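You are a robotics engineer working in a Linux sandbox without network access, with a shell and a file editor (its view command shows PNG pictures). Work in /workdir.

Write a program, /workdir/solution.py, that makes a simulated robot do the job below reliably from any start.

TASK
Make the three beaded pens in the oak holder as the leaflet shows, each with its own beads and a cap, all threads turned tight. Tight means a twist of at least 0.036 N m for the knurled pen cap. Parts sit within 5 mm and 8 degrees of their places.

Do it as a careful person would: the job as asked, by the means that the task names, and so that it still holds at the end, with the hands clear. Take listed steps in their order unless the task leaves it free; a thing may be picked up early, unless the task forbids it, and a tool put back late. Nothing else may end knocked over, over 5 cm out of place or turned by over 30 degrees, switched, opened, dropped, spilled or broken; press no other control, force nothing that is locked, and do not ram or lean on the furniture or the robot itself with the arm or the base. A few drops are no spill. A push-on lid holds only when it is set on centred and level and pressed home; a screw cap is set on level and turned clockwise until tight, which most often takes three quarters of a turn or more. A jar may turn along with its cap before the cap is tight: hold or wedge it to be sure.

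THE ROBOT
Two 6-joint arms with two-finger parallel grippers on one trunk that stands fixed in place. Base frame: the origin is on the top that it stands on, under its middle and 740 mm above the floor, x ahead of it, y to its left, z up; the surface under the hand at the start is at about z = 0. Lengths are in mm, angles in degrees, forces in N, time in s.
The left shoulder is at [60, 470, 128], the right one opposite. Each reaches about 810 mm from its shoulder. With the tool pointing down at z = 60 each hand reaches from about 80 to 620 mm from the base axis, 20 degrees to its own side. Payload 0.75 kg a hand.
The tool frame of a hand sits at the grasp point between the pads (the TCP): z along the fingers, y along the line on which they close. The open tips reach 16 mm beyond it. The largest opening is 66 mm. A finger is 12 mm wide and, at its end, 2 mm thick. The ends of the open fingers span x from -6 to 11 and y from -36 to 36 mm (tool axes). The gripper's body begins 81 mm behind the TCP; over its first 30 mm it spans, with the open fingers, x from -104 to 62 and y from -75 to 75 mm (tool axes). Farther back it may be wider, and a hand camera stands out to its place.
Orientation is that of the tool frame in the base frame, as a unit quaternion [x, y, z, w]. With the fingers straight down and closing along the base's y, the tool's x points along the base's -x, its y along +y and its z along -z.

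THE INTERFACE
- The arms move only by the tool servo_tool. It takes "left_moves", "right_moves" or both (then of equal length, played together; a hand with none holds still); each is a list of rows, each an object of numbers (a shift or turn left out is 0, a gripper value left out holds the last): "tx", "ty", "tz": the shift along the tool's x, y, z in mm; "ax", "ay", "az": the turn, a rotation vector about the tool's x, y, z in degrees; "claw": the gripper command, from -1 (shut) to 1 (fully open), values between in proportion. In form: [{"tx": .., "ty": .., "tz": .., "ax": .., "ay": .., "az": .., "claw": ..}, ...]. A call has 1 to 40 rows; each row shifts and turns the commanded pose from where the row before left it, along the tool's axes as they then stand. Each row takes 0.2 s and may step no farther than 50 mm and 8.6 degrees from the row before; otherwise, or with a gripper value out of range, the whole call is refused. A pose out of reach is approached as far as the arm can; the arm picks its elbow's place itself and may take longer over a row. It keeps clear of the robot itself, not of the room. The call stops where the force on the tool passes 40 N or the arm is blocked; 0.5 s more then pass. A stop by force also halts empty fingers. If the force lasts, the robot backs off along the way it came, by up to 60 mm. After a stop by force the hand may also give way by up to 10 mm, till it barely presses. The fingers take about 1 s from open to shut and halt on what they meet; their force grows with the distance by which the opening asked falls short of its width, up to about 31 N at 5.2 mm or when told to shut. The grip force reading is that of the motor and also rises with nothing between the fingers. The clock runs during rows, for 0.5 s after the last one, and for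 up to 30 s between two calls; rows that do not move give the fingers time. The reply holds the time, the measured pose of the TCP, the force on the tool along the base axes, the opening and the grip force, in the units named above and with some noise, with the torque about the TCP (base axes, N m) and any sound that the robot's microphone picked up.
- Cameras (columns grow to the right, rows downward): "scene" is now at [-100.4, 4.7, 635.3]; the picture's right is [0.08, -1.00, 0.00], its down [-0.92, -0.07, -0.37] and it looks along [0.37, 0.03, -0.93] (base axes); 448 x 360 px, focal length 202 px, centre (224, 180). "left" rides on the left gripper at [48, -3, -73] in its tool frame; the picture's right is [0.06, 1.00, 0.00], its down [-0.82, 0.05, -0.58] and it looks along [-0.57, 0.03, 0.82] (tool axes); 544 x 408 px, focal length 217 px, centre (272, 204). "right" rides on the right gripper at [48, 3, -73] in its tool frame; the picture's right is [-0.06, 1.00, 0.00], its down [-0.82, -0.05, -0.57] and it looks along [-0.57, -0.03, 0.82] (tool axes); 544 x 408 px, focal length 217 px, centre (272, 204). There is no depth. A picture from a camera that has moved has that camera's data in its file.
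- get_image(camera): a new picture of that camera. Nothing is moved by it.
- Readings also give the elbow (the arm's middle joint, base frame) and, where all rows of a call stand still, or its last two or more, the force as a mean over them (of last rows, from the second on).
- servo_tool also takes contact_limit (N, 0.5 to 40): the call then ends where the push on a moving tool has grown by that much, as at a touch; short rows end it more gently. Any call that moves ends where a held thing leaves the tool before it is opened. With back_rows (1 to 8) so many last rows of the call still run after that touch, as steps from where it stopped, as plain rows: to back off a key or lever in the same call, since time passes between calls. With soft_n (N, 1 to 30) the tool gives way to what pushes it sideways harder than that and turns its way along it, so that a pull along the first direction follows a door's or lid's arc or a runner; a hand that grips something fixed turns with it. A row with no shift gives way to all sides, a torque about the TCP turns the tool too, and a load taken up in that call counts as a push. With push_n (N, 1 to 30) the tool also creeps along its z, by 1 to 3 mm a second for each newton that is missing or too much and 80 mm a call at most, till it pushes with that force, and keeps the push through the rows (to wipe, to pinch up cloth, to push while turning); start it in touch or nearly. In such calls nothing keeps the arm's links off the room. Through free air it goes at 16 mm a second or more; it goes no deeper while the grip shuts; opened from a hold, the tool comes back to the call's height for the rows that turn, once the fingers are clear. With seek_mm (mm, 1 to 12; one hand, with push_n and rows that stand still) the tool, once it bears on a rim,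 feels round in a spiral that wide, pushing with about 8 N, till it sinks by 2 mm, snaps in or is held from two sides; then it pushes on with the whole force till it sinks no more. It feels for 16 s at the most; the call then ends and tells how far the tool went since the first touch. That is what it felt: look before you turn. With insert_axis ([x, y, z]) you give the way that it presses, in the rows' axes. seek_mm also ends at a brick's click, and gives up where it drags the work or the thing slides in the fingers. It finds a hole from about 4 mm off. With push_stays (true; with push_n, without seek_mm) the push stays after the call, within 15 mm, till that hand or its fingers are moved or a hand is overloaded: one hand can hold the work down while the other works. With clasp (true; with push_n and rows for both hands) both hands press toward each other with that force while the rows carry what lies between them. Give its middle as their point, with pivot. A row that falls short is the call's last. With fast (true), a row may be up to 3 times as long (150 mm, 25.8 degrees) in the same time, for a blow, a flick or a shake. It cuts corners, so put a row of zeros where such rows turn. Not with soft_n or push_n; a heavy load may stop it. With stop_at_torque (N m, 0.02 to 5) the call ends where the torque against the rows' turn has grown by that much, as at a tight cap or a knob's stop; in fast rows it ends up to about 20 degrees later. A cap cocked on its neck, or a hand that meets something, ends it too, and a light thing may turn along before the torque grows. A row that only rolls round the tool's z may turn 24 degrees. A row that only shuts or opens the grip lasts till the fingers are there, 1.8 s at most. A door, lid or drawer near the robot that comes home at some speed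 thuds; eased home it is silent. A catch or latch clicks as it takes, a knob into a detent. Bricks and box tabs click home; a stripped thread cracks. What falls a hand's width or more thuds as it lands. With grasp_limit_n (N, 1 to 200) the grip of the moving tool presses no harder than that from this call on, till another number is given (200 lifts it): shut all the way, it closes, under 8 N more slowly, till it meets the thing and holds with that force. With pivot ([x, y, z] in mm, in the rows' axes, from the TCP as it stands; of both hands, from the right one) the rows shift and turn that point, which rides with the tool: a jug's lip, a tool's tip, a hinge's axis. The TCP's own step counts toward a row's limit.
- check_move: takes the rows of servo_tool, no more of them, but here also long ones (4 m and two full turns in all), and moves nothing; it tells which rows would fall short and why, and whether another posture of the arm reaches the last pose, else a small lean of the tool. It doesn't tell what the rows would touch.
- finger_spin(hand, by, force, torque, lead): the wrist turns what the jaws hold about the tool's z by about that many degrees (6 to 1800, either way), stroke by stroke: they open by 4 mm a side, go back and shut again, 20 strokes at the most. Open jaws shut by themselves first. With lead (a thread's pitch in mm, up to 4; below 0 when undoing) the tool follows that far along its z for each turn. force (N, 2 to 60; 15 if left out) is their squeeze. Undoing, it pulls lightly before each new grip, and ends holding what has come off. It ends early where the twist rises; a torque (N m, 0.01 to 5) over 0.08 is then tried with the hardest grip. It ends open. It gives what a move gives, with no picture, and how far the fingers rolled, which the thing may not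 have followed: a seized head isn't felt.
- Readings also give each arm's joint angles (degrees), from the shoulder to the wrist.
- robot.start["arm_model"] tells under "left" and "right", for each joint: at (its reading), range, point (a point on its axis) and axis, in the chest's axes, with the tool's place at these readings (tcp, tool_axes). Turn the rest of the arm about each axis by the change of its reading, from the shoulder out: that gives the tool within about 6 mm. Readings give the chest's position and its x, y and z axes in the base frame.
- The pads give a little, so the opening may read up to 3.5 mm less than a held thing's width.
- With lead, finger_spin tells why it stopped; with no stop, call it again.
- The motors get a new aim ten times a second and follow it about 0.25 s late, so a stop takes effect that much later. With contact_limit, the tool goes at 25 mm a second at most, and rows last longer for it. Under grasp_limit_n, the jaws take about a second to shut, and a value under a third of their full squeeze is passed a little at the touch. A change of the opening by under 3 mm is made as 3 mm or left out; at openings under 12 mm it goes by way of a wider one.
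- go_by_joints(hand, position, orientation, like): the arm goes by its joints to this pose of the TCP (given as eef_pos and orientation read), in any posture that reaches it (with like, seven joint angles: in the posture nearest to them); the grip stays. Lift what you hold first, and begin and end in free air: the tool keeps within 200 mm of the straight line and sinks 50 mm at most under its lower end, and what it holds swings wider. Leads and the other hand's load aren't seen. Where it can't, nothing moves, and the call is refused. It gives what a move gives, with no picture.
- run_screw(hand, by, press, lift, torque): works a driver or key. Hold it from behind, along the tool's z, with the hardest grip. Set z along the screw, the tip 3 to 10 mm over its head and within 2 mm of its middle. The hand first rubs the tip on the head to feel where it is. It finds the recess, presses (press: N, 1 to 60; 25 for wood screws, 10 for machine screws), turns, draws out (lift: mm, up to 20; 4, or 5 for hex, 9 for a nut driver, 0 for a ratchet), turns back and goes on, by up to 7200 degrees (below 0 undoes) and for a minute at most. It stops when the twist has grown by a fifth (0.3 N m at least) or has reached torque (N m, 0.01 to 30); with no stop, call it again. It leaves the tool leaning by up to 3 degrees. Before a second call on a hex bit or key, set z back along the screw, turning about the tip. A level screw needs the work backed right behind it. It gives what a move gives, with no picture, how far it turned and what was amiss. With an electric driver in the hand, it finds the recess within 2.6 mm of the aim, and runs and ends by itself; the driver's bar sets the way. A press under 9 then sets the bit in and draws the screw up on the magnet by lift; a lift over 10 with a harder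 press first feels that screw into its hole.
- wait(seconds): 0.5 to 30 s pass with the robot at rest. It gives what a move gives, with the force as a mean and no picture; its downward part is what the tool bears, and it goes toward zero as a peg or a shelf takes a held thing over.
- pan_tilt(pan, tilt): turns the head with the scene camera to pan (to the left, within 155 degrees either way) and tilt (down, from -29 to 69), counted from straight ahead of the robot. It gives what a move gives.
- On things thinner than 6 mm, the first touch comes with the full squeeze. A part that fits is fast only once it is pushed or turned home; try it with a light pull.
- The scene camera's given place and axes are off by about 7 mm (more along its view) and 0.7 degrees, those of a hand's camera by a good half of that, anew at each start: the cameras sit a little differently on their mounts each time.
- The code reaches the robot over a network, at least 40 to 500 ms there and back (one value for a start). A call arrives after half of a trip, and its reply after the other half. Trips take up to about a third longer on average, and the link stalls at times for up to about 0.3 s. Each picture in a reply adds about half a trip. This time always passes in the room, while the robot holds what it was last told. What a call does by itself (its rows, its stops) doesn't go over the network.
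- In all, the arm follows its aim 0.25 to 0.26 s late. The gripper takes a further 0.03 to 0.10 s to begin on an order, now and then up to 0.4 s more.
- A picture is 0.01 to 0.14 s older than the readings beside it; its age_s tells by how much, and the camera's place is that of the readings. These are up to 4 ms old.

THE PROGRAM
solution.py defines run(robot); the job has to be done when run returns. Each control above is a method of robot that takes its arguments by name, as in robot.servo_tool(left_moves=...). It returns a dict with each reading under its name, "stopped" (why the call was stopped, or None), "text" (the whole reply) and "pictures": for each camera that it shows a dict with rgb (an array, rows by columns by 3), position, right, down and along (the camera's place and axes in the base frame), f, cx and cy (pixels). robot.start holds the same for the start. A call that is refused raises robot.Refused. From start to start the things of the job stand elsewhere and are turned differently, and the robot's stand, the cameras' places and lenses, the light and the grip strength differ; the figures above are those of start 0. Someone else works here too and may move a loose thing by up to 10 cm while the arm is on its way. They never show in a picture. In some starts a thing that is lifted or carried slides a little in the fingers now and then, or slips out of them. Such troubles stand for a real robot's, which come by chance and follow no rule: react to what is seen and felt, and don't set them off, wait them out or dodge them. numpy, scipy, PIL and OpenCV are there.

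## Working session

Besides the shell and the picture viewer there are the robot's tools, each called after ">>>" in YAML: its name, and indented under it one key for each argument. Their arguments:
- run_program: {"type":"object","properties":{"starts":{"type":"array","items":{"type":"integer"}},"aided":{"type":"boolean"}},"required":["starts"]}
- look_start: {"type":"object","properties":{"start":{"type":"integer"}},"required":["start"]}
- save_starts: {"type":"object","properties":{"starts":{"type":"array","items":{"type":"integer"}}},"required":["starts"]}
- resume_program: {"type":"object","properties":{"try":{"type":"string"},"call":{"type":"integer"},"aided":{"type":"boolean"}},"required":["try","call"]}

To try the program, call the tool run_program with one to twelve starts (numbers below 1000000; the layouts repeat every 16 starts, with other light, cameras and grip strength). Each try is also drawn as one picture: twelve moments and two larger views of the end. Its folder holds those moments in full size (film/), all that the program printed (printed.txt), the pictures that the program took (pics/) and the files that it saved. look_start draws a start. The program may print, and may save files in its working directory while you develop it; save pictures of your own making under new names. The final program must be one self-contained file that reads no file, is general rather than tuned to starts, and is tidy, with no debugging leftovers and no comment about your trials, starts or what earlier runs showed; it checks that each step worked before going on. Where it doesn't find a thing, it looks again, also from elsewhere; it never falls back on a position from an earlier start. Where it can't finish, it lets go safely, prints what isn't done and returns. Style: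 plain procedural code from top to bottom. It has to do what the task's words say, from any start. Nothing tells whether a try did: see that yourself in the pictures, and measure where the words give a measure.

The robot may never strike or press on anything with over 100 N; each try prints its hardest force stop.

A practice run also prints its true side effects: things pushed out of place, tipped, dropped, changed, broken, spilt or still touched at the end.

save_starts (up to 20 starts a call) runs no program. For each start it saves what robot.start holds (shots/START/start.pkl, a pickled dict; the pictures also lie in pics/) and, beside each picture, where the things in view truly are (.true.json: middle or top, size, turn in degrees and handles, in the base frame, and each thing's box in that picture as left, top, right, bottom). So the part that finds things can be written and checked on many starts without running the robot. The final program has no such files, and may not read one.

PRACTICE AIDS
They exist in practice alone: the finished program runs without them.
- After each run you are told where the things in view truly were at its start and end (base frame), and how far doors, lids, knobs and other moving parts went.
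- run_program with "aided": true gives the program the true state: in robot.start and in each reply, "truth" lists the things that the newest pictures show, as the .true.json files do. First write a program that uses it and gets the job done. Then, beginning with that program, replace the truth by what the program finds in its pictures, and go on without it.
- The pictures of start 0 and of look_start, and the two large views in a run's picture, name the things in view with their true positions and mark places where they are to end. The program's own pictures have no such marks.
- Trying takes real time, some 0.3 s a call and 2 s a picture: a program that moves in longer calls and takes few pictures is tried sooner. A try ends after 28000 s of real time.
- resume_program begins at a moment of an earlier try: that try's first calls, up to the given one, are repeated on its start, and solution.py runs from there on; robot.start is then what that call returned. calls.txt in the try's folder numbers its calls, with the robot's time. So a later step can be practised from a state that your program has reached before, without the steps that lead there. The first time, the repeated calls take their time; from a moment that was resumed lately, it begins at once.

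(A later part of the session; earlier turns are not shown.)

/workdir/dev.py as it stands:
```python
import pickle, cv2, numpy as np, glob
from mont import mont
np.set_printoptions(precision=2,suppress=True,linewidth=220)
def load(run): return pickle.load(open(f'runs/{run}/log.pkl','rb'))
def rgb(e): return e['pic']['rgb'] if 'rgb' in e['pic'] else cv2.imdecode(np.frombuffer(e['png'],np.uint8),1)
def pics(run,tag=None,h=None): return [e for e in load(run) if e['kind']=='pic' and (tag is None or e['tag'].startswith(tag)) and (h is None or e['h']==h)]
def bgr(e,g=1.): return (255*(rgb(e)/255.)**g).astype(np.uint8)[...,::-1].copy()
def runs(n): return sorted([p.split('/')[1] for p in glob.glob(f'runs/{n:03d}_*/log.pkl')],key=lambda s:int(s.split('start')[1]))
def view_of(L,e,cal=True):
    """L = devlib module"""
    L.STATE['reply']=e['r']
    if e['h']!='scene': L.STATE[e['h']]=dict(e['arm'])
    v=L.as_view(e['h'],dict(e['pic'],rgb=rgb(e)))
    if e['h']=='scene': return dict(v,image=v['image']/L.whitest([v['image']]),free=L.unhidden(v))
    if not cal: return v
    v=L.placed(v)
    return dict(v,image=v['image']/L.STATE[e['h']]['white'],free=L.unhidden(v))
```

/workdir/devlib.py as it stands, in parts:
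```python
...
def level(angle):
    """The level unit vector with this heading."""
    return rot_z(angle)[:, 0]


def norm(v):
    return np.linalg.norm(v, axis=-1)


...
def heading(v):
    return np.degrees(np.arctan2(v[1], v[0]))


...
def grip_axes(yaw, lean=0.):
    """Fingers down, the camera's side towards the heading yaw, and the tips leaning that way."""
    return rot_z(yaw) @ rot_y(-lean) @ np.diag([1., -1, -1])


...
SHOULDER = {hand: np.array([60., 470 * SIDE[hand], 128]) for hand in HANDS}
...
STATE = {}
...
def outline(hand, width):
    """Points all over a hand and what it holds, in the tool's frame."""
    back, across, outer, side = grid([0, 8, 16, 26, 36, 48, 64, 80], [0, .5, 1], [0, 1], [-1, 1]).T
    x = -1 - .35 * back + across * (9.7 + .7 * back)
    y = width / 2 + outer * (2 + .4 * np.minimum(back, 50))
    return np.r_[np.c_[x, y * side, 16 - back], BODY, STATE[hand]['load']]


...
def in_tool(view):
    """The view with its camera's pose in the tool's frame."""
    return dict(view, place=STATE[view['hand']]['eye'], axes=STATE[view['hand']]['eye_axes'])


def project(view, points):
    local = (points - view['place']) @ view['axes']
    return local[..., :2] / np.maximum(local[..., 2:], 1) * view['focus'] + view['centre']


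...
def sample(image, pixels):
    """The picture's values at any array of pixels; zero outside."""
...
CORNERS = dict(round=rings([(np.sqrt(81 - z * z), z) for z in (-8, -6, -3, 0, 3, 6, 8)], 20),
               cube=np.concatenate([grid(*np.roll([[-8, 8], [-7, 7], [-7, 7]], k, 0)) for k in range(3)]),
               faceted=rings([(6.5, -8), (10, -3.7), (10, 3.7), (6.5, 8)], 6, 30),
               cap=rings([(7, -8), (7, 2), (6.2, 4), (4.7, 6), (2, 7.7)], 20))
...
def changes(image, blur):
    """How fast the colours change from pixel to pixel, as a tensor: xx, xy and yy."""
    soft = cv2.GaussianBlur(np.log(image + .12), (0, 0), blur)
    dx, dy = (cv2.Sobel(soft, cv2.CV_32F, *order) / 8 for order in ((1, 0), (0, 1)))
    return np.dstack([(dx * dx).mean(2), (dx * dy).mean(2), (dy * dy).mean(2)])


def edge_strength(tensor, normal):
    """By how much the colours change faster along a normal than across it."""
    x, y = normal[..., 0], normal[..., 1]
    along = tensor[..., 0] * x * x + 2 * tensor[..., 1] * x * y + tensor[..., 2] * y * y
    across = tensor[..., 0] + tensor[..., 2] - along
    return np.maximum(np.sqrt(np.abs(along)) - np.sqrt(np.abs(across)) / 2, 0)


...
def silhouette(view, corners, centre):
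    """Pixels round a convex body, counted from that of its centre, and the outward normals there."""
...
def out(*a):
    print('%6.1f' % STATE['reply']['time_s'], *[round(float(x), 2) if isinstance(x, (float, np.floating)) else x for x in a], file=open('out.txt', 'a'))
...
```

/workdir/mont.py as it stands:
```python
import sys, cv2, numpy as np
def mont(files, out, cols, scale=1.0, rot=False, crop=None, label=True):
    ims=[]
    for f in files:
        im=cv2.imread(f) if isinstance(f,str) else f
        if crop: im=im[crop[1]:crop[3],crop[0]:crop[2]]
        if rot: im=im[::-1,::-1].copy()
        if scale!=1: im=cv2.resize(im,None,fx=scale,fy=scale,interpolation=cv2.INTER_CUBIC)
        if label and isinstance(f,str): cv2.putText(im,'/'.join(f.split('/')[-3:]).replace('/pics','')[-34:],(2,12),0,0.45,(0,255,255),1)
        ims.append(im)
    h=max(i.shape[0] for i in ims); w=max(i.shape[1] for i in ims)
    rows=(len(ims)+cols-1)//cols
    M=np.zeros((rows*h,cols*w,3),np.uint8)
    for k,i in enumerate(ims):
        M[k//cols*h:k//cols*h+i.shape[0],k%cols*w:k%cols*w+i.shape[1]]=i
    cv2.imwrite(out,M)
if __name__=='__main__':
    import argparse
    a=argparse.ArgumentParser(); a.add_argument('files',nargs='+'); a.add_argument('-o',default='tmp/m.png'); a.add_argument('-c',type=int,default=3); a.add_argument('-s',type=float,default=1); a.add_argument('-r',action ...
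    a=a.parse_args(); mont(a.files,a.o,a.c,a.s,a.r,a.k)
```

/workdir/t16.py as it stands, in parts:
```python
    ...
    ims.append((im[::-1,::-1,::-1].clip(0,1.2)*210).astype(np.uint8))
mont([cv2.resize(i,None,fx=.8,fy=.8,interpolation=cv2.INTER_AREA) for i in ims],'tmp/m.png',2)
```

```bash
cd /workdir && cat > t17.py <<'E'
import re
from dev import *
import devlib as L
L.STATE['left']=dict(zero=np.zeros(6),shift=np.zeros(3),load=np.zeros((0,3)))
D=[]
for l in open('runs/032_start9/out.txt'):
    if ' map ' not in l: continue
    w=l.split(); way,yaw,lean=map(float,w[2:5]); m=re.search(r'short: row (\d+)',l)
    r=230-4*(int(m.group(1))-1) if m else None
    why=re.search(r'\(row \d+: ([^;]*)',l)
    axes=L.grip_axes(yaw,lean); c=L.SHOULDER['left']*[1,1,0]+(r or 110)*L.level(way)+8*L.UP
    o=L.outline('left',32); P=c+(o-L.HELD)@axes.T; d=L.norm(P[:,:2]-[60,470]); k=np.argmin(d+1000*(P[:,2]>190))
    D.append((way,yaw,lean,r)); print(way,yaw,lean,'r',r,'near',round(d[k]),'z',round(P[k,2]),o[k].round(),why.group(1)[-12:] if why else '')
E
python t17.py
```

```text
-65.0 0.0 -30.0 r 142 near 94 z 103 [-30. -75. -81.] robot's body
-65.0 0.0 38.0 r 198 near 104 z 59 [-30. -75. -81.] robot's body
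-65.0 30.0 -30.0 r 182 near 106 z 103 [-30. -75. -81.] robot's body
-65.0 30.0 29.0 r 166 near 99 z 98 [ 25. -75. -81.] robot's body
-65.0 30.0 38.0 r 162 near 101 z 93 [ 25. -75. -81.] robot's body
-65.0 60.0 29.0 r 130 near 102 z 56 [ 26. -37. -32.] robot's body
-65.0 60.0 38.0 r 122 near 100 z 55 [ 26. -37. -32.] robot's body
-65.0 90.0 10.0 r 126 near 82 z 101 [ 62. -12. -74.] robot's body
-65.0 90.0 29.0 r 110 near 95 z 110 [ 62. -12. -74.] robot's body
-65.0 90.0 38.0 r None near 96 z 7 [  9. -18.  16.] 
-65.0 120.0 10.0 r 122 near 78 z 101 [ 62.  12. -74.] robot's body
-65.0 120.0 29.0 r 110 near 99 z 110 [ 62.  12. -74.] robot's body
-65.0 120.0 38.0 r None near 102 z 7 [ 9. 16. 16.] 
-65.0 150.0 10.0 r 142 near 101 z 101 [ 62.  12. -74.] robot's body
-65.0 150.0 29.0 r 126 near 109 z 33 [ 18.  28. -10.] robot's body
-65.0 150.0 38.0 r 118 near 101 z 7 [ 9. 18. 16.] robot's body
-65.0 180.0 10.0 r 150 near 84 z 101 [ 25.  75. -81.] robot's body
-65.0 180.0 29.0 r 146 near 104 z 98 [ 25.  75. -81.] robot's body
-65.0 180.0 38.0 r 138 near 109 z 93 [ 25.  75. -81.] robot's body
-65.0 210.0 -30.0 r 166 near 96 z 103 [-30.  75. -81.] robot's body
-65.0 210.0 29.0 r 182 near 107 z 98 [ 25.  75. -81.] robot's body
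-65.0 210.0 38.0 r 186 near 113 z 93 [ 25.  75. -81.] robot's body
-65.0 240.0 -30.0 r 130 near 88 z 167 [-104.   30. -112.] robot's body
-65.0 270.0 -10.0 r 130 near 42 z 147 [-104.   30. -112.] robot's body
-65.0 330.0 -10.0 r 146 near 64 z 147 [-104.  -30. -112.] robot's body
-40.0 0.0 -10.0 r 154 near 77 z 147 [-104.  -30. -112.] robot's body
-40.0 30.0 -30.0 r 150 near 95 z 103 [-30. -75. -81.] robot's body
-40.0 30.0 -10.0 r 158 near 82 z 103 [-30. -75. -81.] robot's body
-40.0 30.0 29.0 r 194 near 107 z 107 [ -12.  -75. -111.] robot's body
-40.0 30.0 38.0 r 198 near 111 z 71 [-12. -75. -81.] robot's body
-40.0 60.0 -30.0 r 190 near 112 z 94 [-12. -75. -81.] robot's body
-40.0 60.0 -10.0 r 158 near 81 z 127 [   7.  -75. -111.] robot's body
-40.0 60.0 29.0 r 154 near 92 z 98 [ 25. -75. -81.] robot's body
-40.0 60.0 38.0 r 146 near 94 z 93 [ 25. -75. -81.] robot's body
-40.0 90.0 10.0 r 150 near 99 z 101 [ 25. -75. -81.] robot's body
-40.0 90.0 29.0 r 130 near 105 z 56 [ 26. -37. -32.] robot's body
-40.0 90.0 38.0 r 126 near 106 z 33 [ 18. -28. -10.] robot's body
-40.0 120.0 10.0 r 130 near 85 z 101 [ 62. -12. -74.] robot's body
-40.0 120.0 29.0 r 114 near 100 z 110 [ 62. -12. -74.] robot's body
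-40.0 120.0 38.0 r 110 near 97 z 7 [  9. -18.  16.] robot's body
-40.0 150.0 10.0 r 130 near 85 z 101 [ 62.  12. -74.] robot's body
-40.0 150.0 29.0 r 110 near 98 z 110 [ 62.  12. -74.] robot's body
-40.0 150.0 38.0 r 110 near 100 z 7 [ 9. 18. 16.] robot's body
-40.0 180.0 10.0 r 146 near 107 z 101 [ 62.  12. -74.] robot's body
-40.0 180.0 29.0 r 130 near 110 z 56 [ 26.  37. -32.] robot's body
-40.0 180.0 38.0 r 126 near 108 z 7 [ 9. 18. 16.] robot's body
-40.0 210.0 -30.0 r 194 near 107 z 76 [ 25.  75. -81.] robot's body
-40.0 210.0 10.0 r 158 near 88 z 101 [ 25.  75. -81.] robot's body
-40.0 210.0 29.0 r 150 near 101 z 98 [ 25.  75. -81.] robot's body
-40.0 210.0 38.0 r 142 near 105 z 93 [ 25.  75. -81.] robot's body
-40.0 240.0 -30.0 r 150 near 84 z 103 [-30.  75. -81.] robot's body
-40.0 240.0 10.0 r 158 near 81 z 95 [-12.  75. -81.] robot's body
-40.0 240.0 29.0 r 190 near 112 z 124 [  25.   75. -111.] robot's body
-40.0 240.0 38.0 r 190 near 112 z 93 [ 25.  75. -81.] robot's body
-40.0 270.0 -30.0 r 134 near 91 z 167 [-104.   30. -112.] robot's body
-40.0 270.0 -10.0 r 154 near 89 z 147 [-104.   30. -112.] robot's body
```

```bash
cd /workdir
cat > t18.py <<'E'
from dev import *
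import devlib as L
ims=[]
for run in runs(30):
    P=[e for e in pics(run) if e['tag'].startswith('rod') and e['tag'].endswith('cap')]
    groups=[P[k:k+3] for k in range(0,len(P),3)]
    n=0
    for G in groups:
        if len(G)<3: continue
        V=[view_of(L,e) for e in G]
        if not 12<V[0]['opening']<13.6: continue
        n+=1
        if n>(4 if run.endswith(('0','t3')) else 8): break
        up=G[0]['arm']['up']; lean=L.heading([-up[2],up[0]]); A=L.grip_axes(0,lean)
        xs=np.arange(-8,8.1,.25); curves=[]
        for v in V:
            t=L.in_tool(v); t=dict(t,place=A@t['place'],axes=A@t['axes'])
            layer=np.dstack([L.changes(v['image'],.9),v['free']]); C=A@L.HELD+xs[:,None]*[1,0,0]
            rim,nor=L.silhouette(t,L.CORNERS['cap'],C.mean(0)); val=L.sample(layer,L.project(t,C)[:,None]+rim)
            w=val[...,3]
            curves.append((np.sqrt(L.edge_strength(val,nor).clip(0,.16)/.1)*w).sum(1)/np.maximum(w.sum(1),20))
        c=np.mean(curves,0); k=c.argmax(); far=np.abs(xs-xs[k])>2
        print(run,G[0]['r']['time_s'],'each',[float(xs[u.argmax()]) for u in curves],'joint',xs[k],round(float(c[k]),2),'second',xs[far][c[far].argmax()],round(float(c[far].max()),2))
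        e=G[1]; im=bgr(e,.8); s=5; ctr=L.project(t,A@L.HELD); x0,y0=(ctr-35).astype(int)
        im=cv2.resize(im[y0:y0+70,x0:x0+70],None,fx=s*.6,fy=s*.6,interpolation=cv2.INTER_CUBIC)
        for p in L.project(t,C[k])+rim: cv2.circle(im,tuple(((p+.5-[x0,y0])*3).astype(int)),1,(0,255,0),-1)
        im=im[::-1,::-1].copy(); cv2.putText(im,f"{run[9:]} {e['r']['time_s']:.0f}",(2,12),0,.45,(0,255,255)); ims.append(im)
mont(ims,'tmp/m.png',7)
E
python t18.py
```

```text
030_start0 991.2 each [5.25, 5.0, 5.0] joint 5.0 0.82 second -5.5 0.54
030_start0 1019.3 each [5.5, 5.0, 5.0] joint 5.0 0.76 second -5.5 0.55
030_start0 1172.1 each [7.0, 1.5, 1.5] joint 1.5 0.65 second 7.0 0.62
030_start0 1195.9 each [1.5, 0.5, 6.25] joint 0.5 0.62 second 6.75 0.58
030_start1 1060.2 each [0.5, 0.25, 0.25] joint 0.25 0.81 second 6.0 0.61
030_start1 1080.7 each [0.25, 0.25, 0.25] joint 0.25 0.78 second 6.0 0.68
030_start3 949.5 each [1.25, 1.25, 6.25] joint 1.25 0.72 second 5.75 0.65
030_start3 971.5 each [1.25, 6.0, 6.25] joint 1.25 0.69 second 6.0 0.65
030_start3 1611.9 each [1.25, 6.25, 1.5] joint 1.25 0.73 second 6.5 0.68
030_start3 1633.3 each [6.75, 6.5, 8.0] joint 6.5 0.73 second 1.0 0.65
030_start13 1219.1 each [-1.0, -0.5, -0.5] joint -0.5 0.72 second 5.0 0.61
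030_start13 1246.4 each [-0.25, -0.5, -0.5] joint -0.5 0.74 second 4.75 0.56
030_start13 1649.3 each [4.75, 4.5, 4.75] joint 4.75 0.9 second -7.25 0.62
030_start13 1675.9 each [4.5, 4.25, 4.75] joint 4.5 0.93 second 7.75 0.68
030_start13 1706.8 each [4.75, 4.75, 4.75] joint 4.75 0.95 second 7.75 0.66
030_start13 1730.8 each [5.25, 5.25, 5.25] joint 5.25 0.92 second -7.25 0.59
030_start13 2138.5 each [-0.75, -0.75, -0.25] joint -0.5 0.92 second 5.75 0.64
030_start13 2164.8 each [-0.5, -0.75, -0.25] joint -0.5 0.97 second 6.5 0.64
030_start15 924.5 each [-0.5, -0.5, -0.5] joint -0.5 0.76 second 6.0 0.61
030_start15 950.7 each [-0.25, 6.0, -1.5] joint -0.5 0.71 second 6.0 0.6
030_start15 1316.8 each [-0.25, -0.25, 5.0] joint -0.75 0.67 second 5.5 0.65
030_start15 1337.2 each [-0.25, -0.75, 7.75] joint -0.75 0.66 second 5.5 0.62
030_start15 1718.8 each [1.25, 0.5, 0.5] joint 0.5 0.74 second 6.75 0.55
030_start15 1742.2 each [0.75, 0.25, 0.5] joint 0.5 0.74 second 7.0 0.55
```

View /workdir/tmp/m.png

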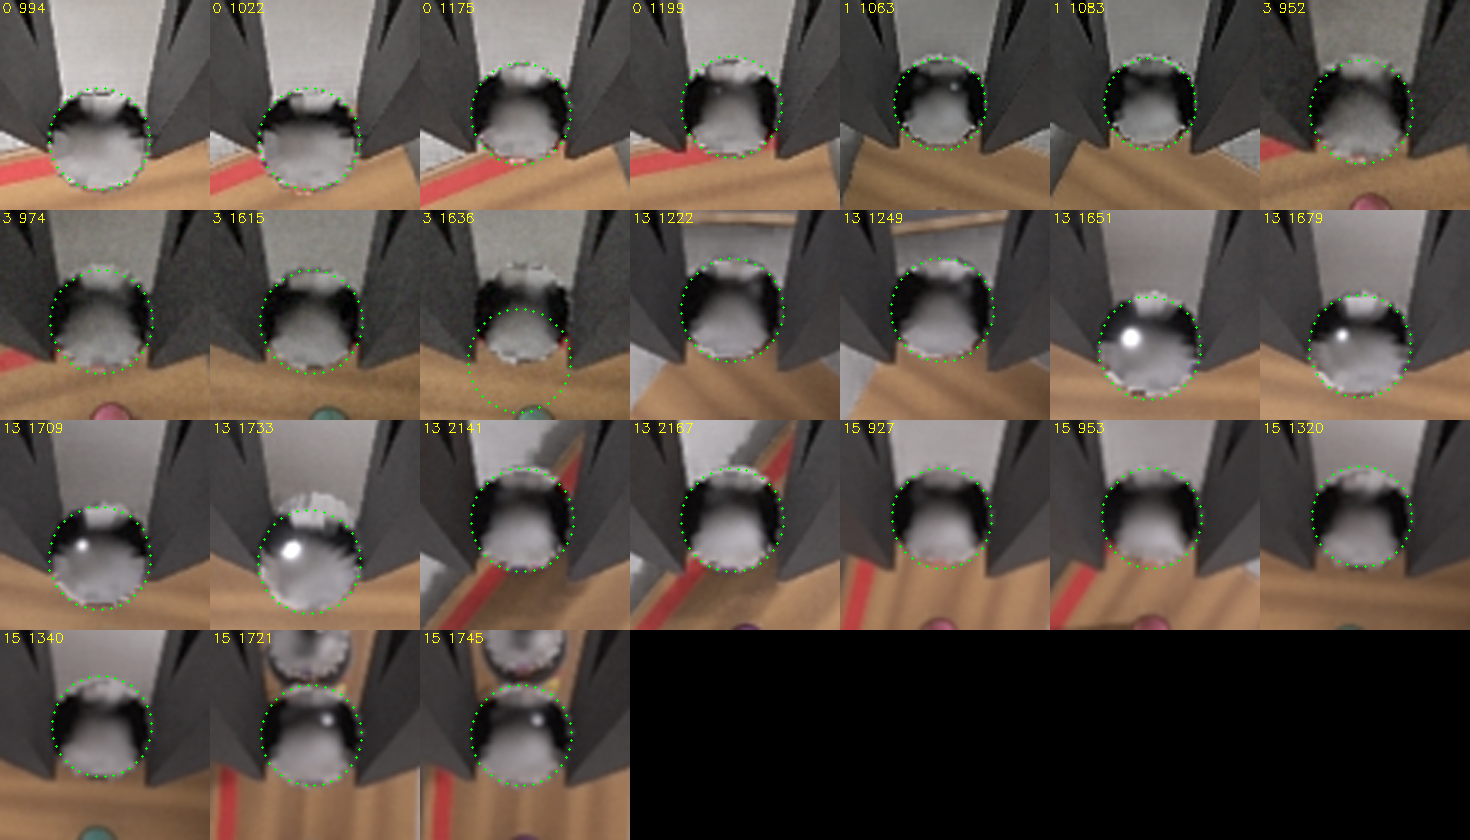

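```bash
cd /workdir && ls && wc -l src/*.py
```

```text
an1.py
an2.py
an3.py
an4.py
an5.py
an6.py
build.py
crop.py
d.py
dev.py
devlib.py
ed.py
exp.py
exp2.py
exp_full.py
exp_head.py
kin.py
lib0.py
lib1.py
mock.py
mont.py
out.txt
pics
runs
shots
solution.py
src
start0
t1.py
t10.py
t11.py
t12.py
t13.py
t14.py
t15.py
t16.py
t17.py
t18.py
t2.py
t3.py
t4.py
t5.py
t6.py
t7.py
t8.py
t9.py
tab.py
tmp
v.py
vis0.py
  259 src/a_arm.py
   98 src/b_room.py
  372 src/c_see.py
  160 src/d_parts.py
   43 src/dev_log.py
  104 src/e_survey.py
  180 src/f_pick.py
  103 src/g_pens.py
   95 src/h_thread.py
  108 src/i_caps.py
   35 src/j_run.py
 1557 total
```

```bash
cd /workdir && cat src/a_arm.py src/b_room.py
```

```text
from itertools import combinations

import cv2
import numpy as np
from scipy import ndimage
from scipy.optimize import least_squares
from scipy.spatial.transform import Rotation

# The leaflet's pens from left to right, seen from the holder's red stripe, each with its beads from the bottom up.
DESIGN = dict(pink=('purple', 'white', 'orange'), teal=('yellow', 'red', 'black'), purple=('green', 'pink', 'blue'))


# ---------------------------------------------------------------- geometry

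UP = np.array([0., 0, 1])
YAWS = np.arange(0, 360, 10)


class Trouble(Exception):
    """A step did not work."""


class NoWay(Trouble):
    """The hand has no room for a step."""


def turn(vector):
    return Rotation.from_rotvec(vector, degrees=True).as_matrix()


def turn_of(matrix):
    return Rotation.from_matrix(matrix).as_rotvec(degrees=True)


def rot_y(angle):
    c, s = np.cos(np.radians(angle)), np.sin(np.radians(angle))
    return np.array([[c, 0, s], [0, 1, 0], [-s, 0, c]])


def rot_z(angle):
    c, s = np.cos(np.radians(angle)), np.sin(np.radians(angle))
    return np.array([[c, -s, 0], [s, c, 0], [0, 0, 1]])


def level(angle):
    """The level unit vector with this heading."""
    return rot_z(angle)[:, 0]


def norm(v):
    return np.linalg.norm(v, axis=-1)


def unit(v):
    return v / np.maximum(norm(v), 1e-9)[..., None]


def heading(v):
    return np.degrees(np.arctan2(v[1], v[0]))


def wrap(angle):
    return (angle + 180) % 360 - 180


def grid(*ranges):
    """All combinations of the given values, one to a row."""
    return np.stack(np.meshgrid(*ranges, indexing='ij'), -1).reshape(-1, len(ranges)).astype(float)


def grip_axes(yaw, lean=0.):
    """Fingers down, the camera's side towards the heading yaw, and the tips leaning that way."""
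    return rot_z(yaw) @ rot_y(-lean) @ np.diag([1., -1, -1])


# ---------------------------------------------------------------- the arms

HANDS = ('left', 'right')
SIDE = {'left': 1, 'right': -1}
SHOULDER = {hand: np.array([60., 470 * SIDE[hand], 128]) for hand in HANDS}
LOWEST = np.array([-150., -95, 24, -160, 15, -166])
HIGHEST = np.array([150., 75, 165, 160, 120, 166])
FRICTION = np.array([.26, .57, .42, .15, .16, .3])  # degrees by which a moving joint trails its aim
STATE = {}


def outward(hand, place):
    return heading(place[:2] - SHOULDER[hand][:2])


def forward(hand, q):
    """Pose of the tool at the joint angles q."""
    s = -SIDE[hand]
    axes = rot_z(s * q[0]) @ rot_y(q[1])
    place = SHOULDER[hand] + axes @ [60, 0, 300]
    axes = axes @ rot_y(q[2])
    place = place + axes[:, 2] * 300
    axes = axes @ rot_z(s * q[3]) @ rot_y(q[4]) @ rot_z(s * q[5])
    return place + axes[:, 2] * 200, axes


def inverse(hand, place, axes):
    """Joint angles for a pose of the tool; beyond reach, those of the stretched arm."""
    s = -SIDE[hand]
    wrist = place - axes[:, 2] * 200 - SHOULDER[hand]
    span, upper, bend = norm(wrist), np.hypot(60, 300), heading([300, 60])
    elbow = np.degrees(np.arccos(np.clip((span ** 2 - upper ** 2 - 300 ** 2) / (600 * upper), -1, 1)))
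    lift = np.degrees(np.arccos(np.clip((span ** 2 + upper ** 2 - 300 ** 2) / (2 * upper * span), -1, 1)))
    q1, q2 = heading([wrist[2], norm(wrist[:2])]) - lift - bend, elbow + bend
    m = (rot_z(heading(wrist)) @ rot_y(q1 + q2)).T @ axes
    q3, q4, q5 = heading(m[:, 2]), np.degrees(np.arccos(np.clip(m[2, 2], -1, 1))), heading([-m[2, 0], m[2, 1]])
    return np.array([s * heading(wrist), q1, q2, s * q3, q4, s * q5])


def joints_for(hand, place, axes):
    """The joint readings at which the tool truly has this pose."""
    return inverse(hand, place - STATE[hand]['shift'], axes) - STATE[hand]['zero']


def true_pose(hand, q):
    place, axes = forward(hand, q + STATE[hand]['zero'])
    return place + STATE[hand]['shift'], axes


def leeway(q):
    """Degrees left to the nearest joint limit, or until the elbow stands out too far to the side."""
    elbow = -306 * np.sin(np.radians(q[1] + 11)) * np.sin(np.radians(q[0]))
    return min((q - LOWEST).min(), (HIGHEST - q).min(), (55 - elbow) / 5)


def read_pose(hand):
    reply = STATE['reply']
    return np.array(reply[hand + '_eef_pos'], float), Rotation.from_quat(reply[hand + '_orientation']).as_matrix()


def read_joints(hand):
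    return inverse(hand, *read_pose(hand))


def pose(hand):
    return true_pose(hand, read_joints(hand))


def opening(hand):
    return STATE['reply'][hand + '_opening']


def reset_aim(hand, aim):
    """Give the arm a known aim, from which later rows count."""
    place, axes = forward(hand, aim)
    STATE['reply'] = STATE['robot'].go_by_joints(hand=hand, position=place.tolist(), like=list(STATE['reply'][hand + '_joint angles']),
                                                 orientation=Rotation.from_matrix(axes).as_quat().tolist())
    STATE[hand]['aim'] = aim


def follow(hand, aims, width=None):
    """Send the arm's aim along a list of joint angles. The robot takes rows in tenths, so they are added up as such."""
    arm, rows = STATE[hand], []
    place, axes = forward(hand, arm['aim'])
    for next_place, next_axes in (forward(hand, q) for q in aims):
        for parts in range(int(max(norm(next_place - place) / 48, norm(turn_of(axes.T @ next_axes)) / 8.3)) + 1, 0, -1):
            step = (np.r_[axes.T @ (next_place - place), turn_of(axes.T @ next_axes)] / parts).round(1)
            rows.append(dict(zip(('tx', 'ty', 'tz', 'ax', 'ay', 'az'), step.tolist())))
            place, axes = place + axes @ step[:3], axes @ turn(step[3:])
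    if width is not None:
        rows[0]['claw'] = float(np.clip(width / 33 - 1, -1, 1))
    for first in range(0, len(rows), 40):
        STATE['reply'] = STATE['robot'].servo_tool(**{hand + '_moves': rows[first:first + 40]})
        log_move(hand, aims, first + 40 >= len(rows))  #DEV
        if STATE['reply']['stopped']:
            arm['aim'] = read_joints(hand)
            raise Trouble('the %s arm was stopped: %s' % (hand, STATE['reply']['stopped']))
        if 'out of reach' in STATE['reply']['text']:
            reset_aim(hand, read_joints(hand) + sag(hand, read_joints(hand)))
            raise Trouble('the %s arm fell short of its aim' % hand)
    arm['aim'] = inverse(hand, place, axes)


def sag(hand, q):
    """By how much the aim has to lead the joints to carry the arm's weight."""
    return STATE[hand]['sag'] - [0, np.sin(np.radians(q[1] + 11)), 0, 0, 0, 0]


def drive(hand, path, width=None):
    """Move the joints along a path. The aim leads them by what weight and friction take."""
    aims, way, last = [], np.zeros(6), read_joints(hand)
    for q in path:
        way, last = np.clip(way + (q - last) / .2, -1, 1), q
        aims.append(q + sag(hand, q) + FRICTION * way)
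    follow(hand, aims, width)
    log_drive(hand, path, way)  #DEV


def set_jaws(hand, width):
    """Open or shut the fingers with the arm at rest."""
    drive(hand, [read_joints(hand)] * 4, width)


def arrive(hand, goal, run_up, tolerance, rounds=1):
    """Come to joint angles precisely: always by the same run-up, with an aim that leads by what the joints trailed in the mean."""
    top = goal + run_up + sag(hand, goal + run_up)
    aim, leads = goal + sag(hand, goal) - FRICTION * np.clip(run_up / .4, -1, 1), []
    for count in range(1, 17):
        back = STATE[hand]['aim'] if leads else top
        follow(hand, [(back + top) / 2, top, top] + [top + (aim - top) * t for t in (.35, .7, 1)])
        leads.append(aim - read_joints(hand))
        aim, miss = goal + np.mean(leads[-8:], 0), pose(hand)[0] - true_pose(hand, goal)[0]
        if count >= rounds and norm(miss[:2]) < tolerance * (1 + count / 10) and abs(miss[2]) < 1 + count / 2:
            break
    out('arrive', count, miss)  #DEV
    if norm(miss) > 4:
        raise Trouble('the %s hand does not get to its place' % hand)
    return aim


def straight(hand, start, end, step):
    """Joint angles along the straight way of the tool between two sets of joint angles."""
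    (p0, r0), (p1, r1) = forward(hand, start), forward(hand, end)
    swing = turn_of(r0.T @ r1)
    count = int(max(norm(p1 - p0) / step, norm(swing) / 7)) + 1
    return [inverse(hand, p0 + (p1 - p0) * t, r0 @ turn(swing * t)) for t in np.arange(1, count + 1) / count]


def by_joints(hand, start, end, bow=0):
    """Joint angles along the way on which all joints turn evenly, with a soft start and end. The waist may bow out on it."""
    def at(t):
        return start + (end - start) * t - [bow * np.sin(np.pi * t), 0, 0, 0, 0, 0]
    poses = [forward(hand, at(t)) for t in np.linspace(0, 1, 9)]
    pace = max(max(norm(b[0] - a[0]) / 28, norm(turn_of(a[1].T @ b[1])) / 5.6) for a, b in zip(poses, poses[1:]))
    return [at(t - np.sin(2 * np.pi * t) / (5 * np.pi)) for t in np.linspace(0, 1, int(8 * pace) + 3)[1:]]


def upward(hand, q, height):
    """Joint angles from q up to a height: straight, or where the joints don't allow that, by one joint alone."""
    path = [q]
    for _ in range(25):
        place, axes = true_pose(hand, path[-1])
        rise = min(20, height - place[2])
        if rise < 1:
            break
        turned = np.degrees(rise / max(norm(place[:2] - SHOULDER[hand][:2]), 300)) * np.eye(6)
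        options = [joints_for(hand, place + rise * UP, axes), path[-1] - turned[1], path[-1] - 2 * turned[2]]
        options = [q for q in options if leeway(q) > min(0, leeway(path[-1])) - .01 and np.abs(q - path[-1]).max() < 15]
        path += options[:1]
    return path


def begin(robot):
    """Start from a known aim of both arms, with nothing measured yet."""
    STATE.update(robot=robot, reply=robot.start, blocks={}, parts={}, done={}, busy=None, chance=np.random.default_rng(0))
    for hand in HANDS:
        place, axes = read_pose(hand)
        STATE[hand] = dict(zero=np.zeros(6), shift=np.zeros(3), sag=np.array([0, -.2, -.4, 0, -.2, 0]),
                           eye=MOUNT[hand][0], eye_axes=MOUNT[hand][1], load=np.zeros((0, 3)), origin=None,
                           eye_shift=robot.start['pictures'][hand]['position'] - place - axes @ MOUNT[hand][0])
    for hand in HANDS:
        place, axes = read_pose(hand)
        reset_aim(hand, inverse(hand, place + 20 * UP, axes))

# ---------------------------------------------------------------- keeping clear

BODY = np.r_[grid(np.linspace(-30, 25, 4), np.linspace(-75, 75, 11), [-81, -111]),
             grid([45, 62], [-12, 12], [-74, -92]),
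             grid([-55, -70, -86], [-30, -10, 10, 30], [-95]), grid([-104], [-30, -10, 10, 30], [-112, -131, -150]),
             grid([-80, -45, 35], [-35, 0, 35], [-140, -170]), grid([-45, 45], [-45, 0, 45], [-200])]
LEAFLET = 470  # it leans back from somewhere beyond this line
SHOULDERS = [hand + ' shoulder' for hand in HANDS]


def outline(hand, width):
    """Points all over a hand and what it holds, in the tool's frame."""
    back, across, outer, side = grid([0, 8, 16, 26, 36, 48, 64, 80], [0, .5, 1], [0, 1], [-1, 1]).T
    x = -1 - .35 * back + across * (9.7 + .7 * back)
    y = width / 2 + outer * (2 + .4 * np.minimum(back, 50))
    return np.r_[np.c_[x, y * side, 16 - back], BODY, STATE[hand]['load']]


def block(name, place, top, radius=0., half=(0., 0.), yaw=0.):
    """Note an upright box with rounded corners as being in the way."""
    STATE['blocks'][name] = (place[0], place[1], np.radians(yaw), half[0], half[1], radius, top)


def gaps(points, spare=()):
    """The distance of each point from each noted box."""
    x, y, z = points.T[:, :, None]
    bx, by, yaw, length, breadth, radius, top = np.array([b for name, b in STATE['blocks'].items() if name not in spare]).T
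    along = np.abs((x - bx) * np.cos(yaw) + (y - by) * np.sin(yaw)) - length
    across = np.abs((y - by) * np.cos(yaw) - (x - bx) * np.sin(yaw)) - breadth
    beside = np.hypot(np.maximum(along, 0), np.maximum(across, 0)) + np.minimum(np.maximum(along, across), 0) - radius
    return np.maximum(beside, z - top)


def clearances(hand, path, width, spare=()):
    """How near the hand comes, on a path of joint angles, to each noted box, the table, the walls and the leaflet."""
    shape = outline(hand, width)
    points = np.array([place + shape @ axes.T for place, axes in (true_pose(hand, q) for q in path)])
    x, y, z = points.transpose(2, 0, 1)
    room = [z[:, shape[:, 2] < -25].min() - 8, 590 - np.abs(y).max(), (LEAFLET + z / 2 - x).min()]
    return np.r_[gaps(points.reshape(-1, 3), spare).min(0), room]


def travel(hand, goal, width=None, spare=()):
    """Go to the joint angles goal: up as far as need be, across, and down."""
    start, jaws = read_joints(hand), max(opening(hand), width or 0)
    wanted = np.minimum(clearances(hand, [start, goal], jaws, spare), 18) - 2
    far = norm(forward(hand, goal)[0] - forward(hand, start)[0]) > 60 or np.abs(goal - start).max() > 20
    routes = []
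    for bow, height in grid([0, 12, 25, 40], [0, 60, 110, 180, 215, 250, 290]):
        up, down = upward(hand, start, height), upward(hand, goal, height)[::-1]
        across = by_joints(hand, up[-1], down[0], bow)
        lowest = min(true_pose(hand, q)[0][2] for q in across)
        route = up[1:] + across + down[1:]
        routes.append((min((clearances(hand, route, jaws, spare) - wanted).min(), lowest - 52 * far, 0), -len(routes), route))
        if routes[-1][0] == 0:
            break
    if max(routes)[0] < -3: out('tight route', hand, max(routes)[:2], forward(hand, start)[0], forward(hand, goal)[0])  #DEV
    drive(hand, max(routes)[2], width)
    STATE[hand]['sag'] = STATE[hand]['sag'] + np.clip(goal - read_joints(hand), -.5, .5) / 3


def viewpoint(hand, target, axes, spot):
    """Joint angles at which the target is at a given spot of the tool's frame."""
    return joints_for(hand, target - axes @ spot, axes)


def choose(hand, target, spots, options, width, spare=(), least=1):
    """Of (drawback, axes) options, the best axes with which the target can be at each of some spots of the tool's frame."""
    best, chosen, now = -np.inf, None, read_joints(hand)
    for drawback, axes in options:
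        postures = [viewpoint(hand, target, axes, spot) for spot in spots]
        slack = min(map(leeway, postures))
        if slack > 2.5 and np.ptp(postures, axis=0).max() < 60:
            *gap, leaflet = clearances(hand, postures, width, spare)
            room = min(*gap, leaflet + max(0, target[0] + 25 - LEAFLET - target[2] / 2))
            score = min(room, 16) + min(leaflet, 0) / 3 + min(slack, 15) / 3 - np.abs(postures[0] - now).max() / 100
            score += STATE['chance'].random() - drawback
            if room > least and score > best:
                best, chosen = score, axes
    if chosen is None:
        raise NoWay('the %s hand has no way to %s' % (hand, np.round(target)))
    return chosen


def park(hand, width=None):
    travel(hand, joints_for(hand, SHOULDER[hand] + [270, -35 * SIDE[hand], 140], grip_axes(180)), width)
    if STATE['busy'] == hand:
        STATE['busy'] = None


def use(hand):
    """Make way for a hand."""
    if STATE['busy'] not in (None, hand):
        park(STATE['busy'])
    STATE['busy'] = hand
    return hand
```

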